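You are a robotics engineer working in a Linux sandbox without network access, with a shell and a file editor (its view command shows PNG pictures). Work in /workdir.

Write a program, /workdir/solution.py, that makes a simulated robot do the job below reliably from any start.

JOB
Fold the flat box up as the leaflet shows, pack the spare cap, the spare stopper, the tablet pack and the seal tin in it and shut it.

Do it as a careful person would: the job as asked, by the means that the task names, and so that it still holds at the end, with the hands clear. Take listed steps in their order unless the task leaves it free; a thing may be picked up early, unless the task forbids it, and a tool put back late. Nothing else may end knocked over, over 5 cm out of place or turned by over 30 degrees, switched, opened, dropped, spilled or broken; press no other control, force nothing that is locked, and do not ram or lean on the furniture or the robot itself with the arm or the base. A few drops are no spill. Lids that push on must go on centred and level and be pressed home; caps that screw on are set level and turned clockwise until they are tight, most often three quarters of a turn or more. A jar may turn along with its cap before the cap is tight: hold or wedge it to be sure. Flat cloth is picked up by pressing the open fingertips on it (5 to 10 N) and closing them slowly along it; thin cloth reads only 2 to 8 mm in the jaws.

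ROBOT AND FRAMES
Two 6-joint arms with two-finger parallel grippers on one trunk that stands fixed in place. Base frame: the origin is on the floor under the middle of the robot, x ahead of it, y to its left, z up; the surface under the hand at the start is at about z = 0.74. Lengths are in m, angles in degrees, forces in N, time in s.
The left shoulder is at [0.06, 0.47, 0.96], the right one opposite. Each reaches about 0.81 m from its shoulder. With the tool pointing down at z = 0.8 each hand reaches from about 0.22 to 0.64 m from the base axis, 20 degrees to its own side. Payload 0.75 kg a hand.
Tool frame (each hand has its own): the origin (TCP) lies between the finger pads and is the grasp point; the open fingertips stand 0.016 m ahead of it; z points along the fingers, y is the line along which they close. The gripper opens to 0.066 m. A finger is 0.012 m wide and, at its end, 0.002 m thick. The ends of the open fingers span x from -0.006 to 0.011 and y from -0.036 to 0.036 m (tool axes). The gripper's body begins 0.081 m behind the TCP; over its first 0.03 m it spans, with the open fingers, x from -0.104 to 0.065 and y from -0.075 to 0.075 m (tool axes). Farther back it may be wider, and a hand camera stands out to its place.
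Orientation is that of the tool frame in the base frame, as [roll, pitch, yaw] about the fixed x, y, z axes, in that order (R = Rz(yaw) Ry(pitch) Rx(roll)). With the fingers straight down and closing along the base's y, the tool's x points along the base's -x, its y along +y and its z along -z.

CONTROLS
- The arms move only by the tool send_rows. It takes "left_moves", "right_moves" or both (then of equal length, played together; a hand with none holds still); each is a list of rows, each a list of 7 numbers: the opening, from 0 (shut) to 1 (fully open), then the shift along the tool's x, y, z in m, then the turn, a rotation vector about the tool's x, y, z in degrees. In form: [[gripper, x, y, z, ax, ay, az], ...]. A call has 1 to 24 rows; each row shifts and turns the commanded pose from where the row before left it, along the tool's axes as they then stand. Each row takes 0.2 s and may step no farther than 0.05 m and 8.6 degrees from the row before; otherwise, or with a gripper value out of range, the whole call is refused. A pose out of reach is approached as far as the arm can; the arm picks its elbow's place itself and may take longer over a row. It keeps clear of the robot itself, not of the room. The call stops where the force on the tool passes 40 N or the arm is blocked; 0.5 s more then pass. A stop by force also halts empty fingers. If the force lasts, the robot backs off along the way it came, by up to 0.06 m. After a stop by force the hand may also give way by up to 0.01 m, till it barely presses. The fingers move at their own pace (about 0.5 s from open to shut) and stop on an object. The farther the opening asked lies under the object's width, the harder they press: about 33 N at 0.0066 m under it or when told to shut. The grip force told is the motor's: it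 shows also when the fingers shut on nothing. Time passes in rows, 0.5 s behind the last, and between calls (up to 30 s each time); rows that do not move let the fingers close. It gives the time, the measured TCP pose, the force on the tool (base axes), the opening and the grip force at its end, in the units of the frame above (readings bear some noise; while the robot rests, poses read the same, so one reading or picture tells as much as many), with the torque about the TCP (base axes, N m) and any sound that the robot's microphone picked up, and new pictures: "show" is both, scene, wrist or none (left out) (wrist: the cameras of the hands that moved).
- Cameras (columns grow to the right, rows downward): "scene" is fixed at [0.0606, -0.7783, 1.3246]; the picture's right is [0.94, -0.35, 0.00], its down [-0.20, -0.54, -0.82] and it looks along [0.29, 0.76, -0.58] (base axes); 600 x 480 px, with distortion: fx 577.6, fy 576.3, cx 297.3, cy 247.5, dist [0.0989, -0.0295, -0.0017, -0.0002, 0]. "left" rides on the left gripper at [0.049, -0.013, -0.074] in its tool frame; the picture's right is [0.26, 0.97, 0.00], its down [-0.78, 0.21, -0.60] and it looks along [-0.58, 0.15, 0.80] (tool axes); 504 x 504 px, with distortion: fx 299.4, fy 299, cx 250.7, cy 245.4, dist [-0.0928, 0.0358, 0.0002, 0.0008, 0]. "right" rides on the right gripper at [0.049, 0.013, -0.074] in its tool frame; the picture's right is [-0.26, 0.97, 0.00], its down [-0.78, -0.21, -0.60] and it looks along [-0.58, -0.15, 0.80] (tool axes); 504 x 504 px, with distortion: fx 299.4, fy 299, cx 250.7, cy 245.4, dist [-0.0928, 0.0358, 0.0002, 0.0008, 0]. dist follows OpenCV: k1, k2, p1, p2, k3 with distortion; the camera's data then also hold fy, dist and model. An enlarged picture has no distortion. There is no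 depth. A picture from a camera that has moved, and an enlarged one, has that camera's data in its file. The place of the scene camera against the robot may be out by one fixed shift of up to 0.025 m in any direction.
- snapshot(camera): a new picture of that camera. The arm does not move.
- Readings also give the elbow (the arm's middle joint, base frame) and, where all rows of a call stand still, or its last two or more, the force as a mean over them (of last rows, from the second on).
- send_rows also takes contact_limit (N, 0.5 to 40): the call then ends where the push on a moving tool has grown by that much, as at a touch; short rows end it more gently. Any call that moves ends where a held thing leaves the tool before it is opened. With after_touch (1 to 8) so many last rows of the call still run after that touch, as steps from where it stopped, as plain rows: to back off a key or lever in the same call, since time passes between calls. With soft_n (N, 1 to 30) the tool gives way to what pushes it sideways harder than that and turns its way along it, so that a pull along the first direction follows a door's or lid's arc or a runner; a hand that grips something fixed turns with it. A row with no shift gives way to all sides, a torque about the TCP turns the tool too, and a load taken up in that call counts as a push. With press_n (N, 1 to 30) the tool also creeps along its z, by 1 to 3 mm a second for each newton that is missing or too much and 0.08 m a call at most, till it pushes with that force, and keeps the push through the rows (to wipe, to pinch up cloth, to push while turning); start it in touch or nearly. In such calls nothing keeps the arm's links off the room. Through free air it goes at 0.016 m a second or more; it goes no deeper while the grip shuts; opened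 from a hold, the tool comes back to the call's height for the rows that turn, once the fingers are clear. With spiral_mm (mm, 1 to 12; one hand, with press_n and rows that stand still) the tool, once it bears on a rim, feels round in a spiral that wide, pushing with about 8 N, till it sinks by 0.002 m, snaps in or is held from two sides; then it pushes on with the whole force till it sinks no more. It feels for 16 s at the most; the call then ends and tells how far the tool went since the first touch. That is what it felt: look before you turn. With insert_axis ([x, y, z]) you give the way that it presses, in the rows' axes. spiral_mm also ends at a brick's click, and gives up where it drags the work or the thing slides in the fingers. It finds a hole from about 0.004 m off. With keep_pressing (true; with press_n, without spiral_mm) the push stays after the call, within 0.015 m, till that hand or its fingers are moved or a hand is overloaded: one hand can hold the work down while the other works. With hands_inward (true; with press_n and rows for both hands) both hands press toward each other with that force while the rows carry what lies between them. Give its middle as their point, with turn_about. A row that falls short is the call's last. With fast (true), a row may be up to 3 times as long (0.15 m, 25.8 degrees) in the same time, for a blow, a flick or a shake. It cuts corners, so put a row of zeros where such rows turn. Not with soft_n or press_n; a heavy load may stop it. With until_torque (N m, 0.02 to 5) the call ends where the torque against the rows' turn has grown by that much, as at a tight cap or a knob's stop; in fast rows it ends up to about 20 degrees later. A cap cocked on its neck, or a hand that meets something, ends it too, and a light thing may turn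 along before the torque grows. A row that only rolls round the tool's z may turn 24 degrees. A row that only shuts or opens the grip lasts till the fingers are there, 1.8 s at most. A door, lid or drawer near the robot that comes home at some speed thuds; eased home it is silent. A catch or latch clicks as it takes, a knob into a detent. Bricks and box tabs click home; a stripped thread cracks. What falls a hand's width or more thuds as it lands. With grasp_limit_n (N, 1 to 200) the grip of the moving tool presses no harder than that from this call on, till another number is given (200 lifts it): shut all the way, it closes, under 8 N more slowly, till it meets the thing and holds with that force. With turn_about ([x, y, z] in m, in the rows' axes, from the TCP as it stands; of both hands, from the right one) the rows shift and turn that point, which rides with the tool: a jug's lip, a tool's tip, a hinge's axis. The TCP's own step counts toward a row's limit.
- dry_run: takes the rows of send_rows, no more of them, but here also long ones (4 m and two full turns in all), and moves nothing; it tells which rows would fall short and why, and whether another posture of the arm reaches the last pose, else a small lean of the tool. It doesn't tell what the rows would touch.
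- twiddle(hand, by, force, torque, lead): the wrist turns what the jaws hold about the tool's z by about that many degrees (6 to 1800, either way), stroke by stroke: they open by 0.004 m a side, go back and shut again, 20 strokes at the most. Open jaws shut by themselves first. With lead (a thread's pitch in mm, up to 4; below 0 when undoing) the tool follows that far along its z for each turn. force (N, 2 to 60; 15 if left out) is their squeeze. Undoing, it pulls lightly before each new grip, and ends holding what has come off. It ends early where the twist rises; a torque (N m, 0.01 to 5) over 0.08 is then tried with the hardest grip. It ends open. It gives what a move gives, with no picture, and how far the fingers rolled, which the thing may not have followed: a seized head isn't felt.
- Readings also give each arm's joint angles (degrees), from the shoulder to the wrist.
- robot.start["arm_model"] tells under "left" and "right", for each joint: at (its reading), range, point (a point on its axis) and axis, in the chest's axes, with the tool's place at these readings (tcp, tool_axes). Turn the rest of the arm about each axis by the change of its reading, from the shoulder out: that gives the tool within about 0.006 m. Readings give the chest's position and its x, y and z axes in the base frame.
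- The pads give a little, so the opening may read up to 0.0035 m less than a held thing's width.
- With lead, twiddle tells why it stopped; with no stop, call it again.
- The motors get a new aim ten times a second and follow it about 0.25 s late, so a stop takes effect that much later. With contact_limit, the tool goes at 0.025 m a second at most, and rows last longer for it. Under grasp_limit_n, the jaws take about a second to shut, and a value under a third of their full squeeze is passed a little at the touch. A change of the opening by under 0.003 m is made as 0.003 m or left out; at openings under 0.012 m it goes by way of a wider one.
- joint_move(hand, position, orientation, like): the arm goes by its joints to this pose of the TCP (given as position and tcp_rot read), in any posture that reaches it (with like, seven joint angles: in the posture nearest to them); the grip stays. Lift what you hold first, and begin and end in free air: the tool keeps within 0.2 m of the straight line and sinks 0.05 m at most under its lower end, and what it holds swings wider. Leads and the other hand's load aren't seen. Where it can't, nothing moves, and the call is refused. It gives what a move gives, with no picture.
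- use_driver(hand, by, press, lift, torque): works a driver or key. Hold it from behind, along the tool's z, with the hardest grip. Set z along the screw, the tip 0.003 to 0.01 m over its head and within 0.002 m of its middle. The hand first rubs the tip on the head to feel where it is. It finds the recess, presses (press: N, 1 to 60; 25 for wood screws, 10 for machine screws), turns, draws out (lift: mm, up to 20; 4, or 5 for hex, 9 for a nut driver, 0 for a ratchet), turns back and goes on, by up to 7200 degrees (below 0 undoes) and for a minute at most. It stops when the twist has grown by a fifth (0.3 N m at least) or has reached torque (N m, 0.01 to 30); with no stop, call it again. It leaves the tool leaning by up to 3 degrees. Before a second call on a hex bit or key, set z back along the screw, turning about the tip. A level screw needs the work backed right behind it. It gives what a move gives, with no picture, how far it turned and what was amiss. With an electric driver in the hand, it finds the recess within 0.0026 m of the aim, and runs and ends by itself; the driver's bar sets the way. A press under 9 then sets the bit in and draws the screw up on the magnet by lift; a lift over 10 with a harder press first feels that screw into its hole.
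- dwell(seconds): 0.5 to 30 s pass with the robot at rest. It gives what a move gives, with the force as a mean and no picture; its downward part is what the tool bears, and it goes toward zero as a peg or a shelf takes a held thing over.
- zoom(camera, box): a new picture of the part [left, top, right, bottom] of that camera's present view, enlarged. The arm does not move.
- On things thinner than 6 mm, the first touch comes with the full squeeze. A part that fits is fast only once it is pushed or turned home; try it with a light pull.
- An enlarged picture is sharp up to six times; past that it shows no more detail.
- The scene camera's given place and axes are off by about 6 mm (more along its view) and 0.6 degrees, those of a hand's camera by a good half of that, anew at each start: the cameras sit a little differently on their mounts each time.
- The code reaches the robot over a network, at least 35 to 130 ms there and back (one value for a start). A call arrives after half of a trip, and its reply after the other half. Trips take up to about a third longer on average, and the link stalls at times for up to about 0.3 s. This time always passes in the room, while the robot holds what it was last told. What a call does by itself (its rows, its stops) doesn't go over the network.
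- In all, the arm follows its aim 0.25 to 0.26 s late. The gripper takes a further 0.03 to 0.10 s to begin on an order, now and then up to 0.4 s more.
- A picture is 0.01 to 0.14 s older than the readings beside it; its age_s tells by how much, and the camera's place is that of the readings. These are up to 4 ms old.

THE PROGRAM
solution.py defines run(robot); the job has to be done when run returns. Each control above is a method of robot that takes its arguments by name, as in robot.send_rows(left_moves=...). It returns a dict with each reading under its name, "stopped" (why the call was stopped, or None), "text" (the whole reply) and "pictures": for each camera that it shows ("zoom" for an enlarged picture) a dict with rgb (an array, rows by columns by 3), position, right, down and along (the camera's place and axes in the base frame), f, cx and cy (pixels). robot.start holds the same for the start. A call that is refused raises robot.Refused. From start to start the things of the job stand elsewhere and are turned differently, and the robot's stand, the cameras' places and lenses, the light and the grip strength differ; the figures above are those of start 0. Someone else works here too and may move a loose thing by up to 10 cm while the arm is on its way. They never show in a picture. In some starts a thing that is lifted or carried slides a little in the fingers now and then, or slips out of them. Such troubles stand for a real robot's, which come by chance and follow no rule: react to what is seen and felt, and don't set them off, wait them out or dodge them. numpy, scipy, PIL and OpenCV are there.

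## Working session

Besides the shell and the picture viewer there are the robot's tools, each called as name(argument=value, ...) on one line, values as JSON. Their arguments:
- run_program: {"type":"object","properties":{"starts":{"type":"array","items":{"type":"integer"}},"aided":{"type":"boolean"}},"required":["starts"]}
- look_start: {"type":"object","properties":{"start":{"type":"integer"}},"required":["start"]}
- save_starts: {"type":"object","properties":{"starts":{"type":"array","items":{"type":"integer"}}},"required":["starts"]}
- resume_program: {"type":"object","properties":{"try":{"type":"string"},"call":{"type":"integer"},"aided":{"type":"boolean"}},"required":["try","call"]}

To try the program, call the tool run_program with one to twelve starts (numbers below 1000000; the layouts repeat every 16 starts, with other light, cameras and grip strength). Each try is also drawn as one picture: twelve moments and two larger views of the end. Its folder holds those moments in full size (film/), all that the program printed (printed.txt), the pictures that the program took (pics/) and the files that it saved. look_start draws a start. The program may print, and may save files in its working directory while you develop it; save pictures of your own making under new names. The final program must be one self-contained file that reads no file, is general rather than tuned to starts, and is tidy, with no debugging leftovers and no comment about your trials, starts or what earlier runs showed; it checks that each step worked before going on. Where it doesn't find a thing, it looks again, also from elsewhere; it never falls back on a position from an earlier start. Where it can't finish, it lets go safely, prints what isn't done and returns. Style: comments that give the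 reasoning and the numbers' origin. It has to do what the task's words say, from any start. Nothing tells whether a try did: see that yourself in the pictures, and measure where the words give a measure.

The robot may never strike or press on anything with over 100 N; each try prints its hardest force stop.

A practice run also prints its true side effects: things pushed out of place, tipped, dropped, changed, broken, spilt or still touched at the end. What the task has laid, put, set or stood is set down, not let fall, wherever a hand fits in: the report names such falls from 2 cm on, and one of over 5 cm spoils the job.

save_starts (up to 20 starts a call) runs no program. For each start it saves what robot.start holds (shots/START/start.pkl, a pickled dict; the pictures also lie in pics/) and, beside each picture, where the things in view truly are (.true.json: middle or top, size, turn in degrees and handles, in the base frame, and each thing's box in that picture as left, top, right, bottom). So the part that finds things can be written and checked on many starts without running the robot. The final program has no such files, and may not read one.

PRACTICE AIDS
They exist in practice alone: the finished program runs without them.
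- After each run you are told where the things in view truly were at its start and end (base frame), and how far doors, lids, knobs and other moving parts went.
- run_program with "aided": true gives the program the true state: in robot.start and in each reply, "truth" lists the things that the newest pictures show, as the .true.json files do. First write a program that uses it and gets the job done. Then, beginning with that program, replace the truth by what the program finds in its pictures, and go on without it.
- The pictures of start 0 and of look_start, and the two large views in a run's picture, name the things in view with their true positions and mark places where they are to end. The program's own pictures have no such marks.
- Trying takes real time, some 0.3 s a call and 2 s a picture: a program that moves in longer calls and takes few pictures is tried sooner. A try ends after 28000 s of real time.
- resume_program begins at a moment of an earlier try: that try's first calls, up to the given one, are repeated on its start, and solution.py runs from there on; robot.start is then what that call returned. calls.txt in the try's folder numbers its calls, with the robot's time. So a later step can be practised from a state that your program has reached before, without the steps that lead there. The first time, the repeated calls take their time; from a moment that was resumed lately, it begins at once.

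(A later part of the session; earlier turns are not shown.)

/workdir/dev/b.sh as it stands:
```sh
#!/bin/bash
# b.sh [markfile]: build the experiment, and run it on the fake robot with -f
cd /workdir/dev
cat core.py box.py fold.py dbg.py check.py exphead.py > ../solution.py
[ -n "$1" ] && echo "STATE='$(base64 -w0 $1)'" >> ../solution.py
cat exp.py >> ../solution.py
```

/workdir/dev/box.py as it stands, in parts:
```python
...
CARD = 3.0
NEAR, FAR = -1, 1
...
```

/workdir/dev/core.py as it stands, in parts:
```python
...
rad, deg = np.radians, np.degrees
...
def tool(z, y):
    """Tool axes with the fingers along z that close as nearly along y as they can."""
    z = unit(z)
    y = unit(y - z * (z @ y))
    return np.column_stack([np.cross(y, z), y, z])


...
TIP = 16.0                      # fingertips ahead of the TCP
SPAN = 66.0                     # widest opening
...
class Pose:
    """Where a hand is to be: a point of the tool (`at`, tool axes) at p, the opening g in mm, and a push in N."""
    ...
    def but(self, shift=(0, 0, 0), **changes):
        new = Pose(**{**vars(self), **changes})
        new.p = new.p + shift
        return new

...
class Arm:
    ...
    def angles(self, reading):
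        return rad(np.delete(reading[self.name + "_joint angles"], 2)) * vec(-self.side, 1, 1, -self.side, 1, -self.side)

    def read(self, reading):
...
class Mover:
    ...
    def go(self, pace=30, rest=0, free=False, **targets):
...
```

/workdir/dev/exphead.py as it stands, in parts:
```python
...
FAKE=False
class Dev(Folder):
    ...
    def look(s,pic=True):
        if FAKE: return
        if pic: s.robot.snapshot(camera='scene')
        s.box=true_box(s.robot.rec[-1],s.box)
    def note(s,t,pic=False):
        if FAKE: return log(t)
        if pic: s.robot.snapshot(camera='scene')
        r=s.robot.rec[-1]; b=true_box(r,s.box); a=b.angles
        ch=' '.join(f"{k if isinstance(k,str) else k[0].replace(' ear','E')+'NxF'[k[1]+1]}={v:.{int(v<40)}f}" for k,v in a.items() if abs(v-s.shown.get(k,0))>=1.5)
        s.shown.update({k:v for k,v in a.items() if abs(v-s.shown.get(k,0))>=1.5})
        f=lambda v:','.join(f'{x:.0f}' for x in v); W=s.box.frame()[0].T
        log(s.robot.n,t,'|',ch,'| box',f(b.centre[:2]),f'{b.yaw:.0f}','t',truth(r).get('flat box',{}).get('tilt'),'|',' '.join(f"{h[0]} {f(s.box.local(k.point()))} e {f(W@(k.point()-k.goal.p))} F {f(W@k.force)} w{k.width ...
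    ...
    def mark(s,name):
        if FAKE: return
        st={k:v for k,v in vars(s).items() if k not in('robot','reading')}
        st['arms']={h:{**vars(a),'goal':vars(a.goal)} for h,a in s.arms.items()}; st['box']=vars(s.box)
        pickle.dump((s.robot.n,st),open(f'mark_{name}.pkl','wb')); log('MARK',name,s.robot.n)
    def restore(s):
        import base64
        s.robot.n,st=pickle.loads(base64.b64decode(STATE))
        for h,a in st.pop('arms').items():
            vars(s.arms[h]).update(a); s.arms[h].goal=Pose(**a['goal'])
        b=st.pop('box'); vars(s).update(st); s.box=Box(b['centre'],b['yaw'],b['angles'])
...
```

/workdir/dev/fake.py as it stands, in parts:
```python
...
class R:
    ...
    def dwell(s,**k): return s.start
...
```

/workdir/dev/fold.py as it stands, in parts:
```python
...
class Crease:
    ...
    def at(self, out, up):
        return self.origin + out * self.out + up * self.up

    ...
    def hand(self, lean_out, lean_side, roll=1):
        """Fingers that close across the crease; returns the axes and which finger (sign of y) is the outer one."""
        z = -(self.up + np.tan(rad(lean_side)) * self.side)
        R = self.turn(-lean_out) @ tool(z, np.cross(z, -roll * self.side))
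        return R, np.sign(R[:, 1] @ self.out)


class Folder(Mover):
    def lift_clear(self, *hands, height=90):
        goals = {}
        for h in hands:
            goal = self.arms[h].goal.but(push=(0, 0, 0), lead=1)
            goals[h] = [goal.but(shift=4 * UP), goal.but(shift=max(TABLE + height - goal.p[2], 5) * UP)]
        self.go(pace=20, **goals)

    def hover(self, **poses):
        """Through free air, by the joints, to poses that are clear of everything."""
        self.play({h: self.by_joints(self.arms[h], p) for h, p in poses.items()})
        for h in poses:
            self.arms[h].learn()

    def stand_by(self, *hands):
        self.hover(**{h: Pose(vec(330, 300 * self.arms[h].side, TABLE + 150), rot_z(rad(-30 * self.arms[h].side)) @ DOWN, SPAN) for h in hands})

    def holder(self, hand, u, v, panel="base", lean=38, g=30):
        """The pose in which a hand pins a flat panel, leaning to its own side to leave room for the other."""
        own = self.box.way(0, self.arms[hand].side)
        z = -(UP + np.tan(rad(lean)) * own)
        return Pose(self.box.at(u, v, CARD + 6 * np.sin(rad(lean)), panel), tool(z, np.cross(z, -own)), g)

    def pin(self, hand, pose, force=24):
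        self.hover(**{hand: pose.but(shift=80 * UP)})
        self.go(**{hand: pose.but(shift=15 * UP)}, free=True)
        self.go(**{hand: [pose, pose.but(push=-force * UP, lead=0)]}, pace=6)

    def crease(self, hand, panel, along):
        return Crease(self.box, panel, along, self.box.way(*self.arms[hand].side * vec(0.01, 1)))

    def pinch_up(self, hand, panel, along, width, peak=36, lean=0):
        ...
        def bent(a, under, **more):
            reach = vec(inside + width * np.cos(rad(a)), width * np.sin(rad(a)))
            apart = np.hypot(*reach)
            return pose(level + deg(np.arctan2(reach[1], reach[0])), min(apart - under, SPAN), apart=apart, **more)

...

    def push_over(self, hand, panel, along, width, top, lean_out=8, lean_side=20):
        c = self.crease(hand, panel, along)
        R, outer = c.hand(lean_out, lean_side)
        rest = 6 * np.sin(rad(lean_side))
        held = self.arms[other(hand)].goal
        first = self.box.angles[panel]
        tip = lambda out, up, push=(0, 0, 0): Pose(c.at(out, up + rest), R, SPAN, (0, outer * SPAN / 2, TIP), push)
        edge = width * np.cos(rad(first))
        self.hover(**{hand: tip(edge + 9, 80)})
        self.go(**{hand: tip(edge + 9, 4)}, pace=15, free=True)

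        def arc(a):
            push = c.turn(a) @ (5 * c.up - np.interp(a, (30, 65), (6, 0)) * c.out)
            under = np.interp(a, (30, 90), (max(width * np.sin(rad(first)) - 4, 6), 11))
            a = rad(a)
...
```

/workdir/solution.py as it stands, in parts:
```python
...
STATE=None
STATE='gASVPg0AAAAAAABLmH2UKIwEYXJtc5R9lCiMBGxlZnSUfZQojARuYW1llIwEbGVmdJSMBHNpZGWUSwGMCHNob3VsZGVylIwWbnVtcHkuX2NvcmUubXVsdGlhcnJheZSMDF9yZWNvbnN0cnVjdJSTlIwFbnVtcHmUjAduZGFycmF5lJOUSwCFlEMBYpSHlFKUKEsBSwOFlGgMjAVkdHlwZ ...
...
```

```bash
cd /workdir; ls start0 start0/pics runs/040_start4 runs/040_start4/film | head -60; cat dev/check.py dev/fake.py dev/l.sh dev/flat.py dev/lib0.py; ls *.png dev/*.png 2>/dev/null
```

```text
runs/040_start4:
calls.txt
film
film.png
log.txt
mark_wings.pkl
pics
printed.txt
rec.pkl
solution.py

runs/040_start4/film:
00_353s.png
01_353s.png
02_353s.png
03_375s.png
04_395s.png
05_418s.png
06_442s.png
07_466s.png
08_491s.png
09_520s.png
10_551s.png
11_553s.png

start0:
pics

start0/pics:
000_left.json
000_left.png
000_right.json
000_right.png
000_scene.json
000_scene.png

# ---- development only: clearances
from scipy.spatial import cKDTree
def _blk(a,b,step=7):
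    # a,b: (x0,x1,y0,y1,z) sections
    n=int(abs(b[4]-a[4])/step)+2; out=[]
    for t in np.linspace(0,1,n):
        s=np.array(a)*(1-t)+np.array(b)*t
        X,Y=np.meshgrid(np.linspace(s[0],s[1],int((s[1]-s[0])/step)+2),np.linspace(s[2],s[3],int((s[3]-s[2])/step)+2))
        m=np.ones(X.shape,bool)
        if 0<t<1: m[1:-1,1:-1]=False
        out.append(np.c_[X[m],Y[m],np.full(m.sum(),s[4])])
    return np.vstack(out)
_FING=np.vstack([_blk((-6,6,0,2,16),(-28,29,5,26,-45),5),_blk((-20,20,6,29,-45),(-20,20,8,29,-80))])
_PARTS={'rail':_blk((-19,19,-77,77,-78),(-19,19,-77,77,-101)),'cam':_blk((20,66,-25,25,-77),(20,66,-25,25,-100)),
 'd405':np.vstack([_blk((-106,-100,-21,21,-100),(-116,-62,-21,21,-123)),_blk((-116,-38,-21,21,-123),(-80,-38,-21,21,-145))]),
 'motor':_blk((-38,28,-28,28,-101),(-38,28,-28,28,-140)),'wrist':_blk((-32,32,-32,32,-140),(-32,32,-32,32,-230),12)}
def cloud(arm,q,g):
    p,R=arm.true(q); f=_FING+[0,g/2,0]
    parts={'finger':np.vstack([f,f*[1,-1,1]]),**_PARTS}
    P=[p+v@R.T for v in parts.values()]; N=[k for k,v in parts.items() for _ in range(len(v))]
    depth=np.concatenate([16-v[:,2] for v in parts.values()])
    pl=chain(q)[2]+arm.shoulder; d=unit(pl[4]-pl[2]); e1=unit(np.cross(d,UP)); e2=np.cross(d,e1)
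    fore=np.array([pl[2]+d*s+30*(np.cos(a)*e1+np.sin(a)*e2) for s in range(0,301,20) for a in np.arange(0,6.28,.785)])
    return np.vstack(P+[fore]),np.array(N+['fore']*len(fore)),np.r_[depth,[300]*len(fore)]
_RECT={'base':(-91.5,91.5,-74,74),'front':(-92,92,74,117),'top':(-88,88,117,124),'inner':(-86,86,124,167),'back':(-91,91,-117,-74),'lid':(-87,87,-255,-117),'flap':(-78,78,-289,-255)}
for _s in(NEAR,FAR):
    for _k,_r in{'side':(91.5,133,-71,71),'front ear':(93.6,129,71,126),'back ear':(93.6,129,-121,-71),'wing':(87,121,-242,-140)}.items():
        _RECT[_k,_s]=(*sorted((_s*_r[0],_s*_r[1])),*_r[2:])
def clearances(m,state,box=None):
    out={}; C={h:cloud(m.arms[h],*state[h]) for h in HANDS}
    d,i=cKDTree(C['left'][0]).query(C['right'][0],distance_upper_bound=60); k=d.argmin()
    if d[k]<60: out['hands']=(d[k],C['left'][1][i[k]]+'-'+C['right'][1][k])
    for h in HANDS:
        P,N,D=C[h]; far=D>45
        k=np.where(far,P[:,2],1e9).argmin(); out[h[0]+' table']=(P[k,2]-740,N[k])
        d=np.hypot(np.maximum(P[:,0]-185,0),np.maximum(P[:,2]-835,0)); k=d.argmin(); out[h[0]+' platform']=(d[k],N[k])
        if box is not None:
            for name,(a,b,c,e) in _RECT.items():
                R,t=box.frame(name)
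                if abs(R[2,2])>.99 and (t+R@[(a+b)/2,(c+e)/2,0])[2]<745: continue
                Q=(P-t)@R; d=np.linalg.norm(np.maximum(np.maximum([a,c,0]-Q,Q-[b,e,3]),0),axis=1); d[D<40]=99; k=d.argmin()
                out[h[0]+' '+str(name)]=(d[k],N[k])
    return out
def check_paths(m,paths,limit=12):
    n=max(len(p) for p in paths.values()); worst={}; reach={}
    for i in sorted({*range(0,n,3),n-1}):
        st={h:(a.aim,a.goal.g) for h,a in m.arms.items()}
        for h,p in paths.items():
            q,pose=p[max(min((i+1)*len(p)//n,len(p))-1,0)]; st[h]=(q,pose.g)
            if deg(q[2])<30: reach[h+' elbow']=min(reach.get(h+' elbow',99),round(deg(q[2])))
            if abs(deg(q[4]))<15: reach[h+' wrist']=min(reach.get(h+' wrist',99),round(abs(deg(q[4]))))
        for k,v in clearances(m,st,getattr(m,'box',None)).items():
            if v[0]<worst.get(k,(limit*(1.7 if k=='hands' else 1),))[0]: worst[k]=v
    return ' '.join([f'{k}:{v[0]:.0f}({v[1]})' for k,v in worst.items()]+[f'{k}:{v}' for k,v in reach.items()])
import sys,pickle,importlib.util,os
os.chdir('/tmp'); sys.path.insert(0,'/workdir')
import solution as S
class R:
    n=0
    start=pickle.load(open('/workdir/shots/4/start.pkl','rb')); Refused=Exception
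    def dwell(s,**k): return s.start
    snapshot=zoom=dwell
x,y,yaw=map(float,sys.argv[1:4]) if len(sys.argv)>3 else (441,5,7)
S.FAKE=S.Box((x,y),yaw); S.log=lambda t,*a:print(t,*a) if a or 'Trace' in str(t) else 0
S.run(R())
#!/bin/bash
# l.sh [l|r]: last logs, optionally only one hand
d=$(ls -d /workdir/runs/* | tail -1); p=${d%_start*}
for r in ${p}_*; do echo "== $r"; case "$1" in r) sed 's/| l [-0-9][^r]*r /| r /' $r/log.txt;; l) sed 's/ r [-0-9,]* e .*$//' $r/log.txt;; *) cat $r/log.txt;; esac | sed 's/np.float64//g'; done
from lib0 import *
import glob
from scipy.ndimage import map_coordinates
HALF=[(0,165.2),(33,165.2),(34,168.4),(65,168.4),(66,165.2),(85,165.2),(87.7,117.5),(92,117.5),None,(93.6,120),(93.6,126.5),(121,126.5),(131,107),(131,71.5),(133,71.5),(133,-71.5),(131.3,-71.5),(131.3,-101.5),(121.3,-121),(95,-121),None,(99,-128.5),(106,-136),(112.5,-146),(121.2,-161.5),(121.2,-234.8),(88,-248),(87.5,-255.5),(82,-255.5),(70,-289),(0,-289)]
def samples(step=4):
    P=[];N=[];I=[]
    for sg in(1,-1):
        for i,(a,b) in enumerate(zip(HALF,HALF[1:])):
            if a is None or b is None: continue
            a=np.array(a,float);b=np.array(b,float);L=np.linalg.norm(b-a)
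            if L<8: continue
            d=(b-a)/L
            for t in np.arange(3,L-2.9,step): P.append((a+d*t)*[sg,1]);N.append(np.array([-d[1],d[0]])*[sg,1]);I.append(i)
    P=np.array(P);N=np.array(N)
    return np.c_[P,np.full(len(P),3)]/1000,np.c_[N,np.zeros(len(P))],np.array(I)
SP,SN,SI=samples()
def moved(c,x):
    R=Rot.from_rotvec(x[3:]).as_matrix(); d=dict(c); d['position']=np.array(c['position'])+x[:3]
    for k in('right','down','along'): d[k]=R@np.array(c[k])
    return d
def cardness(im):
    from scipy.ndimage import gaussian_filter1d
    a=np.log((im[...,0]+1)/(im[...,2]+1)); h=gaussian_filter1d(np.histogram(a[im.mean(2)>55],np.arange(-.6,.8,.01))[0].astype(float),2)
    return (a-(-.595+.01*(h[:55]+h[83:138]).argmax()))/.83
def fitcam(c,rgb,F,ranges=(80,60,45,45,30,20,12,8,5,4,4)):
    im=cv2.GaussianBlur(rgb.astype('f4'),(0,0),.8); G=im[...,0]-.5*im[...,2]; hue=cardness(im)
    P=F.c+SP@F.R.T;N=SN@F.R.T; x=np.zeros(6); H,W=G.shape
    for rg in ranges:
        cc=moved(c,x); u=project(cc,P); X=(P-cc['position'])@np.array([cc['right'],cc['down'],cc['along']]).T
        t=project(cc,P+.001*np.cross(N,[0,0,1]))-u; n=np.c_[t[:,1],-t[:,0]]; n/=np.linalg.norm(n,axis=1)[:,None]
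        n*=np.sign(((project(cc,P+.001*N)-u)*n).sum(1))[:,None]
        ok=(X[:,2]>.02)&(np.hypot(X[:,0],X[:,1])<1.3*X[:,2])&(u[:,0]>8)&(u[:,0]<W-8)&(u[:,1]>8)&(u[:,1]<H-8)
        s=np.arange(-rg,rg+.01,.5); 
        def prof(A,o): 
            Q=u[:,None]+n[:,None]*(s+o)[None,:,None]; return map_coordinates(A,[Q[...,1],Q[...,0]],order=1,mode='nearest')
        w=np.clip(c['f']*.003/np.maximum(X[:,2],.02),2,12)
        g=prof(G,-.7)-prof(G,.7)
        Q=u[:,None]+n[:,None]*(s[None,:]+w[:,None]+2)[...,None]; ho=map_coordinates(hue,[Q[...,1],Q[...,0]],order=1,mode='nearest')
        g=g*((prof(hue,-3)>.75)&(ho<.22))
        k=(g*(1-.3*np.abs(s)/rg)).argmax(1); i=np.arange(len(k)); ok&=(g[i,k]>6)&(k>0)&(k<len(s)-1); k=np.clip(k,1,len(s)-2)
        a,b_,c_=g[i,k-1],g[i,k],g[i,k+1]; r=s[k]+.25*np.clip((a-c_)/(a-2*b_+c_-1e-6),-1,1)
        if ok.sum()<20: return None
        J=np.stack([((project(moved(c,x+e*1e-5),P)-u)*n).sum(1)/1e-5 for e in np.eye(6)],1)[ok]; r=r[ok]
        pr=1/np.array([.01]*3+[.06]*3)**2; dx=np.zeros(6)
        for it in range(8):
            e=r-J@dx; sc=max(rg/8,.5); w=1/(1+(e/sc)**2)/sc**2
            A=J.T@(J*w[:,None])+np.diag(pr); dx=np.linalg.solve(A,J.T@(w*r)-pr*x)
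        x=x+dx
    return dict(x=x,cam=moved(c,x),A=A,n=int(ok.sum()),res=np.median(np.abs(e)),e=e,idx=np.where(ok)[0],nn=n[ok],depth=X[ok,2],inl=(np.abs(e)<1.5).mean())
def load(run):
    rec=pickle.load(open(f'../runs/{run}/rec.pkl','rb')); files={}
    for f in sorted(glob.glob(f'../runs/{run}/pics/*.png')): files.setdefault(f.split('_')[-1][:-4],[]).append(f)
    for r in rec:
        for c in r['pics']: r['pics'][c]['file']=files[c].pop(0)
    return rec
def rgb(c): return cv2.imread(c['file'])[...,::-1]
if __name__=='__main__':
    poses=pickle.load(open('poses.pkl','rb')); out=[]
    for run,st in(('006_start4',4),('006_start10',10)):
        c,U,V=poses[st];F=Frame(c,np.degrees(np.arctan2(U[1],U[0])))
        for i,r in enumerate(load(run)):
            if i==0: continue
            for h,c in r['pics'].items():
                f=fitcam(c,rgb(c),F)
                if f: 
                    f.update(h=h,r=r,run=run,c=c,F=F); out.append(f)
                    R=rpy(r[h+'_tcp_rot']); tp=np.array(r[h+'_position'])+R[:,2]*.016; dR=Rot.from_rotvec(f['x'][3:]).as_matrix()
                    d=f['cam']['position']+dR@(tp-c['position'])-tp
                    if len(out)%1000==0 or f['inl']<.85: print(run[-2:],h[0],f['n'],round(f['res'],2),round(f['inl'],2),'tip',(d*1000).round(1),'rot',np.degrees(f['x'][3:]).round(1),'tool',np.degrees(R.T@f['x'][3:]).round(1))
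    pickle.dump(out,open('cal.pkl','wb'))
import numpy as np, cv2, pickle, json
from scipy.spatial.transform import Rotation as Rot
_LOG=[]
def log(*a):
    if not _LOG: _LOG.append(open('log.txt','w'))
    print(*a,file=_LOG[0],flush=True)
def rpy(a): return Rot.from_euler('xyz',a,degrees=True).as_matrix()
def rv(a): return Rot.from_rotvec(a,degrees=True).as_matrix()
def Rz(a): c,s=np.cos(a),np.sin(a); return np.array([[c,-s,0],[s,c,0],[0,0,1]])
def Ry(a): c,s=np.cos(a),np.sin(a); return np.array([[c,0,s],[0,1,0],[-s,0,c]])
DOWN=np.diag([-1.,1,-1]); HANDS=('left','right')
SH={'left':np.array([.06,.47,.96]),'right':np.array([.06,-.47,.96])}
EL=np.array([.05955,0,.3]); L1=np.linalg.norm(EL); A1=np.arctan2(EL[0],EL[2]); L2=.3; L3=.1997
LO=np.radians([-175,-104,13,-175,-105,-175]); HI=np.radians([175,70,178,175,126,175])
def fk(h,q,full=False):
    R=np.eye(3);p=SH[h].copy();O=[];A=[]
    for j,(rot,off) in enumerate(((Rz,0),(Ry,EL),(Ry,[0,0,.2]),(Rz,[0,0,.1]),(Ry,[0,0,.1047]),(Rz,[0,0,L3-.1047]))):
        O.append(p);A.append(R[:,2 if rot is Rz else 1]);R=R@rot(q[j]);p=p+R@(np.zeros(3)+off)
    if full:
        O=np.array(O);A=np.array(A)
        return p,R,np.vstack([np.cross(A,p-O).T,A.T]),O,A
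    return p,R
def ik(h,p,R,near=None):
    w=p-L3*R[:,2]-SH[h]; a=np.arctan2(w[1],w[0]); r=np.hypot(w[0],w[1]); d=np.linalg.norm(w)
    c=(d*d-L1*L1-L2*L2)/(2*L1*L2)
    if abs(c)>1 and LO[0]>-8: return None
    c=np.clip(c,-1,1)
    e=np.arccos(c); s=np.arctan2(r,w[2])-np.arctan2(L2*np.sin(e),L1+L2*c)-A1; e+=A1
    W=(Rz(a)@Ry(s+e)).T@R; out=[]
    for sg in(1,-1):
        q=np.array([a,s,e,np.arctan2(sg*W[1,2],sg*W[0,2]),sg*np.arccos(np.clip(W[2,2],-1,1)),np.arctan2(sg*W[2,1],-sg*W[2,0])]); out.append(q)
    q=out[0] if near is None else min(out,key=lambda q:np.abs(q-near).sum())
    return q if (q>LO).all() and (q<HI).all() else None
def joints(r,h):
    q=np.radians(np.delete(r[h+'_joint angles'],2))
    return q*([-1,1,1,-1,1,-1] if h=='left' else 1)
def tool(z,y):
    z=np.array(z,float);z/=np.linalg.norm(z);y=np.array(y,float);y-=z*(y@z);y/=np.linalg.norm(y)
    return np.column_stack([np.cross(y,z),y,z])
class Bot:
    def __init__(s,robot):
        s.r=robot; s.last=robot.start; s.rec=[]
        s.p={h:np.array(s.last[h+'_position']) for h in HANDS}
        s.R={h:DOWN.copy() for h in HANDS}
        s.g={h:1. for h in HANDS}; s.note(s.last)
    def note(s,r):
        d={k:v for k,v in r.items() if k not in('pictures','text')}
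        d['cmd']={h:(s.p[h].copy(),s.R[h].copy(),s.g[h]) for h in HANDS}; d['pics']={c:{k:v for k,v in p.items() if k!='rgb'} for c,p in r.get('pictures',{}).items()}; s.rec.append(d)
    def save(s): pickle.dump(s.rec,open('rec.pkl','wb'))
    def rows(s,h,p,R,g,n):
        p0,R0=s.p[h],s.R[h]; w=Rot.from_matrix(R0.T@R).as_rotvec(degrees=True)/n
        out=[];Rc=R0.copy();q=joints(s.last,h)
        for i in range(n):
            out.append([g]+list(Rc.T@(p-p0)/n)+list(w)); Rc=Rc@rv(w)
            q=ik(h,p0+(p-p0)*(i+1)/n,Rc,q)
            if q is None: raise ValueError(f'unreachable {h} {p} row {i}/{n}')
        s.p[h],s.R[h],s.g[h]=np.array(p,float),R,g
        return [[float(x) for x in r] for r in out]
    def go(s,step=.04,n=1,show=None,**k):
        T={h:k.pop(h) for h in HANDS if h in k}
        for h,(p,R,g) in T.items():
            n=max(n,int(np.ceil(np.linalg.norm(np.array(p)-s.p[h])/step)),int(np.ceil(np.degrees(Rot.from_matrix(s.R[h].T@R).magnitude())/8)))
        rows={h+'_moves':s.rows(h,np.array(p,float),R,g,n) for h,(p,R,g) in T.items()}
        for i in range(0,n,24):
            kk=dict(k)
            if show and i+24>=n: kk['show']=show
            s.last=s.r.send_rows(**{a:b[i:i+24] for a,b in rows.items()},**kk); s.note(s.last)
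        for h in T: s.rep(h)
        return s.last
    def snap(s,cam):
        r=s.r.snapshot(camera=cam); s.note({**s.last,**r}); return r
    def zoom(s,cam,box):
        r=s.r.zoom(camera=cam,box=[int(x) for x in box]); s.note({**s.last,**r}); return r
    def rep(s,h):
        r=s.last
        e=np.array(r[h+'_position'])-s.p[h]; a=Rot.from_matrix(rpy(r[h+'_tcp_rot'])@s.R[h].T).as_rotvec(degrees=True)
        log(len(s.rec)-1,r['clock'],h[0],'cmd',s.p[h].round(4),'err',(e*1000).round(1),'rot',a.round(1),'F',r[h+'_contact_force'],'w',r[h+'_width'],r['stopped'] or '')
def project(c,P):
    X=(np.atleast_2d(P)-c['position'])@np.array([c['right'],c['down'],c['along']]).T
    x,y=X[:,0]/X[:,2],X[:,1]/X[:,2]
    if 'dist' in c:
        k1,k2,p1,p2,k3=c['dist'];r2=x*x+y*y;f=1+k1*r2+k2*r2**2
        x,y=x*f+2*p1*x*y+p2*(r2+2*x*x),y*f+p1*(r2+2*y*y)+2*p2*x*y
    return np.column_stack([c['f']*x+c['cx'],c.get('fy',c['f'])*y+c['cy']])
def truth(r): return {t['name'].replace('flat box ',''):t for t in r.get('truth',[])}
def run(robot):
    b=Bot(robot)
    try: main(b)
    finally: b.save()
def angles(r):
    T=truth(r); return ' '.join(f"{''.join(w[0] for w in n.split())}={t['now']:.0f}" for n,t in T.items() if 'now' in t and abs(t['now'])>=.5)+(f"  box {T['flat box']['centre']} {T['flat box']['yaw']} tilt {T['flat box']['tilt']}" if 'flat box' in T else '')
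class Frame:
    def __init__(s,c,yaw): s.c=np.array([c[0],c[1],.74]); s.R=Rz(np.radians(yaw))
    def p(s,u,v,z): return s.c+s.R@np.array([u,v,z])/1000
    def d(s,*v): return s.R@np.array(v,float)
def tip(P,R,g,side=0):
    return (P-R@np.array([0,side*g*.033,.016]),R,g)
dev/blank_rect.png
```

View /workdir/start0/pics/000_scene.png

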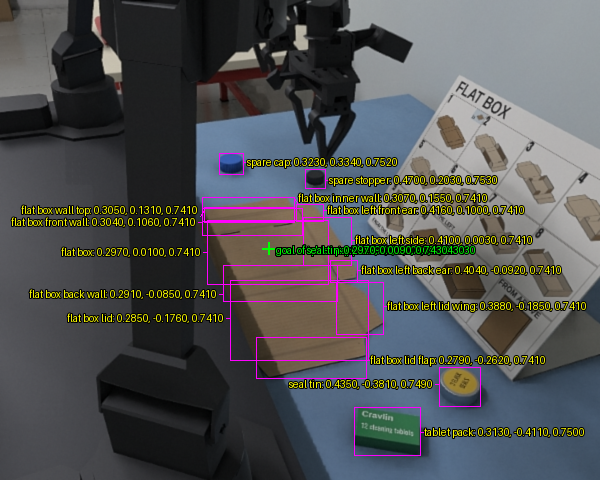

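```bash
cd /workdir/dev; python - <<'E'
import re
s=open('fold.py').read()
s=s.replace("""    def push_over(self, hand, panel, along, width, top, lean_out=8, lean_side=20):
        c = self.crease(hand, panel, along)
        R, outer = c.hand(lean_out, lean_side)
""","""    def push_over(self, hand, panel, along, width, top, lean_out=8, lean_side=20, roll=1):
        c = self.crease(hand, panel, along)
        R, outer = c.hand(lean_out, lean_side, roll)
""")
open('fold.py','w').write(s)
E
cat > exp.py <<'E'
def main(robot):
    m=Dev(robot)
    if not FAKE: m.restore()
    else: m.box=m.box.bent({**{(k,s):88 for k in('side','front ear','back ear') for s in(NEAR,FAR)},'front':90,'top':90,'inner':90,('wing',NEAR):95,('wing',FAR):95}); m.stand_by('left','right')
    m.look(); m.note('start')
    m.pinch_up('right','flap',0,34.1,peak=30); m.look(False); m.note('pinched'); m.stand_by('right')
    m.pin('left',m.holder('left',0,-140,lean=28))
    m.push_over('right','flap',0,34.1,170,lean_out=20,lean_side=0,roll=-1); m.look(False); m.note('over')
    m.lift_clear('left')
    m.stand_by('left','right'); m.note('end',True); m.mark('flap')
E
./b.sh; python fake.py 374 85 1; cat ../runs/040_start4/log.txt | sed 's/np.float64//g'| tail -12
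```

```text
   CLEAR play 443 hands:13(cam-rail)
   CLEAR play 443 hands:13(cam-rail)
    m.push_over('right','flap',0,34.1,170,lean_out=20,lean_side=0); m.look(False); m.note('over')
    ~~~~~~~~~~~^^^^^^^^^^^^^^^^^^^^^^^^^^^^^^^^^^^^^^^^^^^^^^^^^^^
  File "solution.py", line 432, in push_over
    self.go(**{hand: tip(edge + 9, 4)}, pace=15, free=True)
    ~~~~~~~^^^^^^^^^^^^^^^^^^^^^^^^^^^^^^^^^^^^^^^^^^^^^^^^
  File "solution.py", line 263, in go
    paths = {h: self.straight(self.arms[h], t if isinstance(t, list) else [t], pace) for h, t in targets.items()}
                ~~~~~~~~~~~~~^^^^^^^^^^^^^^^^^^^^^^^^^^^^^^^^^^^^^^^^^^^^^^^^^^^^^^^
  File "solution.py", line 216, in straight
    raise Trouble(f"the {arm.name} arm does not reach {step.p.round()} {deg(q).round()}")
<run_path>.Trouble: the right arm does not reach [ 380. -211.  784.] [  35.   23.  112.   26.   37. -171.]
```

View /workdir/runs/040_start4/film/11_553s.png

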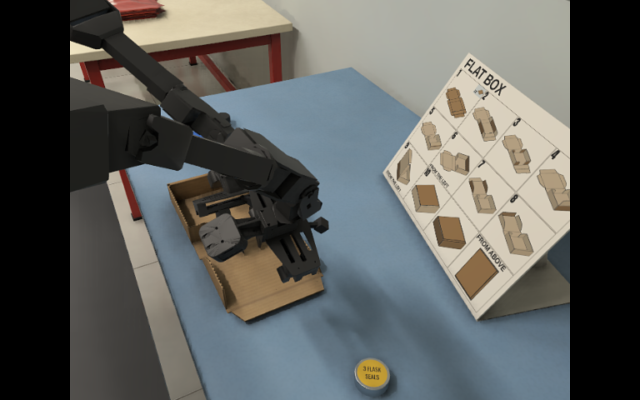

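```bash
cd /workdir/dev; python - <<'E'
s=open('fold.py').read()
s=s.replace("lean_side=20, roll=1):\n        c = self.crease(hand, panel, along)","lean_side=20, roll=1, g=SPAN):\n        c = self.crease(hand, panel, along)")
s=s.replace("Pose(c.at(out, up + rest), R, SPAN, (0, outer * SPAN / 2, TIP), push)","Pose(c.at(out, up + rest), R, g, (0, outer * g / 2, TIP), push)")
open('fold.py','w').write(s)
s=open('exp.py').read()
s=s.replace("m.holder('left',0,-140,lean=28)","m.holder('left',0,-168,lean=38)").replace("roll=-1)","roll=-1,g=36)")
open('exp.py','w').write(s)
E
./b.sh; python fake.py 374 85 1; ./b.sh ../runs/040_start4/mark_wings.pkl
```

```text
   CLEAR play 443 hands:14(cam-rail)
   CLEAR play 443 hands:14(cam-rail)
```

resume_program(try="040_start4", call=216, aided=true)

```text
start 4: the program ran to its end; ended at 576 s after 27 calls; force stops 0; side effects: none; picture: runs/041_start4/film.png
truly, at the start (base frame, m): flat box middle [0.441, 0.005, 0.741], turned -173.0 degrees; spare cap middle [0.39, 0.353, 0.752], turned 129.0 degrees; flat box inside top [0.442, 0.003, 0.743], turned -173.0 degrees; spare stopper middle [0.501, 0.221, 0.753], turned 144.0 degrees; tablet pack middle [0.339, -0.312, 0.75], turned -94.0 degrees; seal tin middle [0.435, -0.375, 0.749], turned -31.0 degrees; flat box wall top middle [0.426, 0.125, 0.741], turned to -0.0 degrees (shut 90.0, open 0.0); flat box inner wall middle [0.423, 0.149, 0.741], turned to 0.0 degrees (shut 90.0, open 0.0); flat box front wall middle [0.429, 0.1, 0.741], turned to -0.0 degrees (shut 90.0, open 0.0); flat box right front ear middle [0.317, 0.088, 0.741], turned to -0.0 degrees (shut 90.0, open 0.0); flat box right back ear middle [0.341, -0.103, 0.741],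 turned to 0.0 degrees (shut 90.0, open 0.0); flat box left front ear middle [0.541, 0.116, 0.741], turned to -0.0 degrees (shut 90.0, open 0.0); flat box right side middle [0.329, -0.009, 0.741], turned to 0.0 degrees (shut 90.0, open 0.0); flat box right lid wing middle [0.363, -0.195, 0.741], turned to 0.0 degrees (shut 90.0, open 0.0); flat box back wall middle [0.453, -0.09, 0.741], turned to -0.0 degrees (shut 90.0, open 0.0); flat box left side middle [0.554, 0.019, 0.741], turned to 0.0 degrees (shut 90.0, open 0.0)
truly, at the end (base frame, m): flat box middle [0.375, 0.085, 0.742], turned -179.0 degrees; spare cap middle [0.39, 0.353, 0.752], turned 129.0 degrees; spare stopper middle [0.481, 0.42, 0.753], turned 143.0 degrees; tablet pack middle [0.329, -0.44, 0.75], turned -94.0 degrees; seal tin middle [0.435, -0.375, 0.749], turned -31.0 degrees; flat box wall top middle [0.373, 0.156, 0.785], turned to 83.2 degrees (shut 90.0, open 0.0); flat box lid flap middle [0.378, -0.167, 0.758], turned to 99.3 degrees (shut 90.0, open 0.0); flat box front wall middle [0.373, 0.159, 0.763], turned to 89.3 degrees (shut 90.0, open 0.0); flat box inner wall middle [0.373, 0.152, 0.764], turned to 95.7 degrees (shut 90.0, open 0.0); flat box right lid wing middle [0.292, -0.105, 0.758], turned to 94.4 degrees (shut 90.0, open 0.0); flat box lid middle [0.377, -0.101, 0.741], turned to 0.0 degrees (shut 90.0, open 0.0); flat box right side middle [0.283, 0.083, 0.763], turned to 88.8 degrees (shut 90.0, open 0.0); flat box left lid wing middle [0.461, -0.103, 0.757], turned to 100.7 degrees (shut 90.0, open 0.0); flat box left side middle [0.466, 0.086, 0.763], turned to 88.8 degrees (shut 90.0, open 0.0); flat box right back ear middle [0.308, 0.012, 0.763], turned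 to 87.3 degrees (shut 90.0, open 0.0); flat box back wall middle [0.376, -0.011, 0.742], turned to -0.0 degrees (shut 90.0, open 0.0)
truly, parts that move: flat box wall top turns from 90 (shut) to 0 (open) degrees: -0 at the start, -0 to 83.3 on the way, 83.2 at the end; flat box inner wall turns from 90 (shut) to 0 (open) degrees: 0 at the start, 0 to 95.7 on the way, 95.7 at the end; flat box front wall turns from 90 (shut) to 0 (open) degrees: -0 at the start, -0 to 89.3 on the way, 89.3 at the end; flat box right front ear turns from 90 (shut) to 0 (open) degrees: -0 at the start, -0 to -0 on the way, -0 at the end; flat box right back ear turns from 90 (shut) to 0 (open) degrees: 0 at the start, 0 to 87.3 on the way, 87.3 at the end; flat box left front ear turns from 90 (shut) to 0 (open) degrees: -0 at the start, -0 to -0 on the way, -0 at the end; flat box right side turns from 90 (shut) to 0 (open) degrees: 0 at the start, 0 to 88.9 on the way, 88.8 at the end; flat box right lid wing turns from 90 (shut) to 0 (open) degrees: 0 at the start, 0 to 162.5 on the way, 94.4 at the end
```

```bash
cd /workdir/dev; ./l.sh
```

```text
== /workdir/runs/041_start4
217 start |  | box 374,85 1 t 0 | l -37,215,150 e 3,-0,0 F 7,-5,-3 w64 r 89,-197,90 e -0,1,0 F 5,3,-4 w66
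224 ('squeezed', (-2.2), 1, 12.9) |  | box 374,83 1 t 0 | l -39,218,150 e 1,2,0 F 4,-3,-1 w64 r -1,-236,2 e -1,-2,-1 F -3,-4,24 w59
226 ('peak', 16.7) | flap=29.2 | box 374,84 1 t 0 | l -39,218,150 e 1,2,0 F 4,-2,0 w64 r -1,-231,2 e -1,0,-0 F -7,-14,27 w56
228 pinched | flap=10.9 | box 375,85 1 t 0 | l -40,218,150 e 1,2,0 F 3,-2,-1 w64 r -3,-236,70 e -2,-0,-2 F -0,0,-6 w66
235 edge |  | box 374,85 1 t 0 | l -3,-167,4 e -3,1,-3 F -0,5,21 w29 r -1,-286,2 e -1,4,-0 F -8,-10,4 w37
236 60 | flap=54 | box 374,85 1 t 0 | l -3,-167,4 e -3,1,-3 F 3,-1,22 w29 r 1,-272,23 e 1,1,0 F 0,-5,-8 w37
237 top | flap=168 | box 374,85 1 t 0 | l -3,-167,4 e -3,1,-3 F 3,-4,21 w29 r 1,-230,7 e 1,2,0 F -3,-3,8 w36
238 held | flap=170 | box 374,85 1 t 0 | l -3,-167,4 e -3,1,-3 F 3,-4,21 w29 r 1,-230,7 e 1,2,0 F -3,-3,8 w36
240 over | flap=99 | box 374,85 1 t 0 | l -2,-167,4 e -3,1,-3 F 0,-1,22 w29 r 1,-257,91 e 0,1,1 F -1,1,-6 w36
243 end |  | box 375,85 1 t 0 | l -37,218,150 e 3,2,0 F 7,-5,-2 w64 r -50,-384,151 e 1,0,1 F 7,4,-2 w66
MARK flap 243
```

```bash
cd /workdir/dev
cat >> fold.py <<'E'

    def lift_lid(self, top=36):
        """The right hand takes the flap and lifts the lid until a finger fits under it."""
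        def grip(a, g, up=0):
            box = self.box.bent({"back": 0.8 * a, "lid": 0.25 * a})
            R = tool(box.way(0, 1, 0.25, "flap"), box.way(0, 0, -1, "flap"))
            return Pose(box.at(0, -272 - up, CARD / 2, "flap"), R, g)
        self.hover(right=grip(0, 30, 70))
        self.go(right=grip(0, 30), pace=15, free=True)
        self.go(right=grip(0, 0), pace=50, grasp_limit_n=15)
        self.note("gripped")
        self.go(right=[grip(a, 0) for a in np.linspace(0, top, 7)], pace=10)
        self.note("lifted")
        self.robot.dwell(seconds=3)
        low = 0.5 * top
        self.go(right=[grip(a, 0) for a in np.linspace(top, low, 4)], pace=10)
        self.go(right=[grip(low, 30), grip(low, 30, 45)], pace=15)
        self.note("let go")

    def on_lid(self, back, lid, lean=40, under=14, off=0, u=0, g=SPAN):
        """The right hand's outer finger on the lid's outer face, near its end."""
        box = self.box.bent({"back": back, "lid": lid})
        R = tool(-box.way(0, -np.tan(rad(lean)), 1), box.way(0, 1))
        corner, along, out = box.at(u, -254.9, -off, "lid"), box.way(0, 1, 0, "lid"), box.way(0, 0, -1, "lid")
        slope = R[:, 2] @ out
        way = R[:, 2] if slope > 0 else along
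        return Pose(corner + under * way, R, g, (0, -g / 2, TIP))

    def raise_back(self):
        back, lid = self.box.angles["back"], self.box.angles["lid"]
        start = self.on_lid(back, lid, off=10)
        self.hover(right=start.but(shift=self.box.way(0, -45, 70)))
        self.go(right=[start.but(shift=self.box.way(0, -20, 10)), start], pace=15, free=True)
        self.note("under")
        for a0, a1 in ((back, 45), (45, 70), (70, 92)):
            self.go(right=[self.on_lid(a, 12) for a in np.linspace(a0, a1, 5)], pace=12)
            self.note(a1)
        self.robot.dwell(seconds=4)
        self.note("held", True)
        self.go(right=[self.on_lid(a, 4) for a in np.linspace(90, 45, 7)], pace=20)
        self.go(right=self.arms["right"].goal.but(shift=self.box.way(0, -50, 30)))
E
cat > exp.py <<'E'
def main(robot):
    m=Dev(robot)
    if not FAKE: m.restore()
    else: m.box=m.box.bent({**{(k,s):88 for k in('side','front ear','back ear') for s in(NEAR,FAR)},'front':90,'top':90,'inner':90,('wing',NEAR):95,('wing',FAR):95,'flap':99}); m.stand_by('left','right')
    m.look(); m.note('start')
    m.pin('left',m.holder('left',0,-5,lean=28),14)
    m.lift_lid(); m.look(False)
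    if FAKE: m.box=m.box.bent({'back':15})
    m.raise_back()
    m.lift_clear('left')
    m.stand_by('left','right'); m.look(False); m.note('end',True); m.mark('back')
E
./b.sh; python fake.py 374 85 1; ./b.sh ../runs/041_start4/mark_flap.pkl
```

```text
(no output)
```

```bash
cd /workdir/dev; grep -c "def raise_back" fold.py; cat exp.py; grep -c "^STATE='" ../solution.py
```

```text
1
def main(robot):
    m=Dev(robot)
    if not FAKE: m.restore()
    else: m.box=m.box.bent({**{(k,s):88 for k in('side','front ear','back ear') for s in(NEAR,FAR)},'front':90,'top':90,'inner':90,('wing',NEAR):95,('wing',FAR):95,'flap':99}); m.stand_by('left','right')
    m.look(); m.note('start')
    m.pin('left',m.holder('left',0,-5,lean=28),14)
    m.lift_lid(); m.look(False)
    if FAKE: m.box=m.box.bent({'back':15})
    m.raise_back()
    m.lift_clear('left')
    m.stand_by('left','right'); m.look(False); m.note('end',True); m.mark('back')
1
```

resume_program(try="041_start4", call=243, aided=true)

```text
start 4: the program ran to its end; ended at 636 s after 24 calls; force stops 0; side effects: none; picture: runs/042_start4/film.png
truly, at the start (base frame, m): flat box middle [0.441, 0.005, 0.741], turned -173.0 degrees; spare cap middle [0.39, 0.353, 0.752], turned 129.0 degrees; flat box inside top [0.442, 0.003, 0.743], turned -173.0 degrees; spare stopper middle [0.501, 0.221, 0.753], turned 144.0 degrees; tablet pack middle [0.339, -0.312, 0.75], turned -94.0 degrees; seal tin middle [0.435, -0.375, 0.749], turned -31.0 degrees; flat box wall top middle [0.426, 0.125, 0.741], turned to -0.0 degrees (shut 90.0, open 0.0); flat box inner wall middle [0.423, 0.149, 0.741], turned to 0.0 degrees (shut 90.0, open 0.0); flat box front wall middle [0.429, 0.1, 0.741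], turned to -0.0 degrees (shut 90.0, open 0.0); flat box right front ear middle [0.317, 0.088, 0.741], turned to -0.0 degrees (shut 90.0, open 0.0); flat box right back ear middle [0.341, -0.103, 0.741], turned to 0.0 degrees (shut 90.0, open 0.0); flat box left front ear middle [0.541, 0.116, 0.741], turned to -0.0 degrees (shut 90.0, open 0.0); flat box right side middle [0.329, -0.009, 0.741], turned to 0.0 degrees (shut 90.0, open 0.0); flat box right lid wing middle [0.363, -0.195, 0.741], turned to 0.0 degrees (shut 90.0, open 0.0); flat box back wall middle [0.453, -0.09, 0.741], turned to -0.0 degrees (shut 90.0, open 0.0); flat box left side middle [0.554, 0.019, 0.741], turned to 0.0 degrees (shut 90.0, open 0.0)
truly, at the end (base frame, m): flat box middle [0.374, 0.086, 0.741], turned -179.0 degrees; flat box inside top [0.374, 0.085, 0.743], turned -179.0 degrees; spare stopper middle [0.481, 0.42, 0.753], turned 143.0 degrees; tablet pack middle [0.329, -0.44, 0.75], turned -94.0 degrees; seal tin middle [0.435, -0.375, 0.749], turned -31.0 degrees; flat box wall top middle [0.372, 0.157, 0.785], turned to 83.2 degrees (shut 90.0, open 0.0); flat box lid flap middle [0.378, -0.106, 0.881], turned to 85.7 degrees (shut 90.0, open 0.0); flat box right front ear middle [0.307, 0.156, 0.764], turned to 89.5 degrees (shut 90.0, open 0.0); flat box inner wall middle [0.372, 0.153, 0.764], turned to 95.8 degrees (shut 90.0, open 0.0); flat box lid middle [0.377, -0.068, 0.82], turned to 0.5 degrees (shut 90.0, open 0.0); flat box right lid wing middle [0.291, -0.061, 0.833], turned to 94.3 degrees (shut 90.0, open 0.0); flat box right side middle [0.282, 0.084, 0.763], turned to 88.8 degrees (shut 90.0, open 0.0); flat box left lid wing middle [0.461, -0.057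, 0.833], turned to 100.6 degrees (shut 90.0, open 0.0); flat box right back ear middle [0.308, 0.013, 0.763], turned to 87.5 degrees (shut 90.0, open 0.0); flat box back wall middle [0.376, -0.003, 0.756], turned to 43.8 degrees (shut 90.0, open 0.0)
truly, parts that move: flat box wall top turns from 90 (shut) to 0 (open) degrees: -0 at the start, -0 to 83.2 on the way, 83.2 at the end; flat box inner wall turns from 90 (shut) to 0 (open) degrees: 0 at the start, 0 to 95.8 on the way, 95.8 at the end; flat box front wall turns from 90 (shut) to 0 (open) degrees: -0 at the start, -0 to -0 on the way, -0 at the end; flat box right front ear turns from 90 (shut) to 0 (open) degrees: -0 at the start, -0 to 89.5 on the way, 89.5 at the end; flat box right back ear turns from 90 (shut) to 0 (open) degrees: 0 at the start, 0 to 90.1 on the way, 87.5 at the end; flat box left front ear turns from 90 (shut) to 0 (open) degrees: -0 at the start, -0 to -0 on the way, -0 at the end; flat box right side turns from 90 (shut) to 0 (open) degrees: 0 at the start, 0 to 88.8 on the way, 88.8 at the end; flat box right lid wing turns from 90 (shut) to 0 (open) degrees: 0 at the start, 0 to 94.4 on the way, 94.3 at the end
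```

```bash
cd /workdir/dev; ./l.sh
```

```text
== /workdir/runs/042_start4
244 start |  | box 375,85 1 t 0 | l -38,218,150 e 3,2,0 F 7,-5,-2 w64 r -51,-384,151 e 1,0,1 F 7,4,-2 w66
250 gripped | flap=86 | box 375,85 1 t 0 | l -3,-4,3 e -3,1,-3 F 2,-2,9 w29 r -1,-254,15 e -1,-2,-4 F -0,0,5 w2
251 lifted | back=25.8 lid=13.5 flap=84 | box 375,86 1 t 0 | l -3,-4,3 e -3,1,-3 F 1,-2,10 w29 r 1,-210,119 e 1,-1,1 F -8,-13,-1 w2
254 let go | back=6.2 lid=-1.3 flap=86 | box 375,86 1 t 0 | l -3,-4,3 e -3,1,-3 F 2,-1,10 w29 r -0,-218,111 e -0,-1,-0 F 0,-0,-5 w30
257 under |  | box 375,86 1 t 0 | l -3,-4,3 e -2,2,-3 F 2,-2,9 w29 r 5,-254,0 e 5,-8,5 F -12,-14,17 w65
258 45 | back=44 lid=12.2 | box 375,86 1 t 0 | l -3,-5,3 e -3,1,-2 F 1,-2,11 w29 r -3,-172,129 e -3,2,-6 F -1,-1,-6 w66
259 70 | back=70 | box 375,86 1 t 0 | l -3,-5,3 e -3,1,-2 F 0,-1,11 w29 r -3,-106,161 e -3,2,-4 F -7,-9,-0 w66
260 92 | back=91 lid=14.4 backEN=90 | box 375,86 1 t 0 | l -3,-5,3 e -3,1,-2 F 2,-1,10 w29 r -4,-42,163 e -4,2,-2 F -7,-11,-1 w66
262 held |  | box 375,86 1 t 0 | l -3,-5,3 e -3,1,-2 F 2,-1,10 w29 r -4,-42,163 e -4,2,-2 F -7,-11,-1 w66
267 end | back=44 lid=0.5 backEN=88 | box 374,86 1 t 0 | l -38,216,152 e 2,1,2 F 6,-5,-2 w66 r -48,-379,149 e 3,7,-1 F 8,5,-2 w66
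MARK back 267
```

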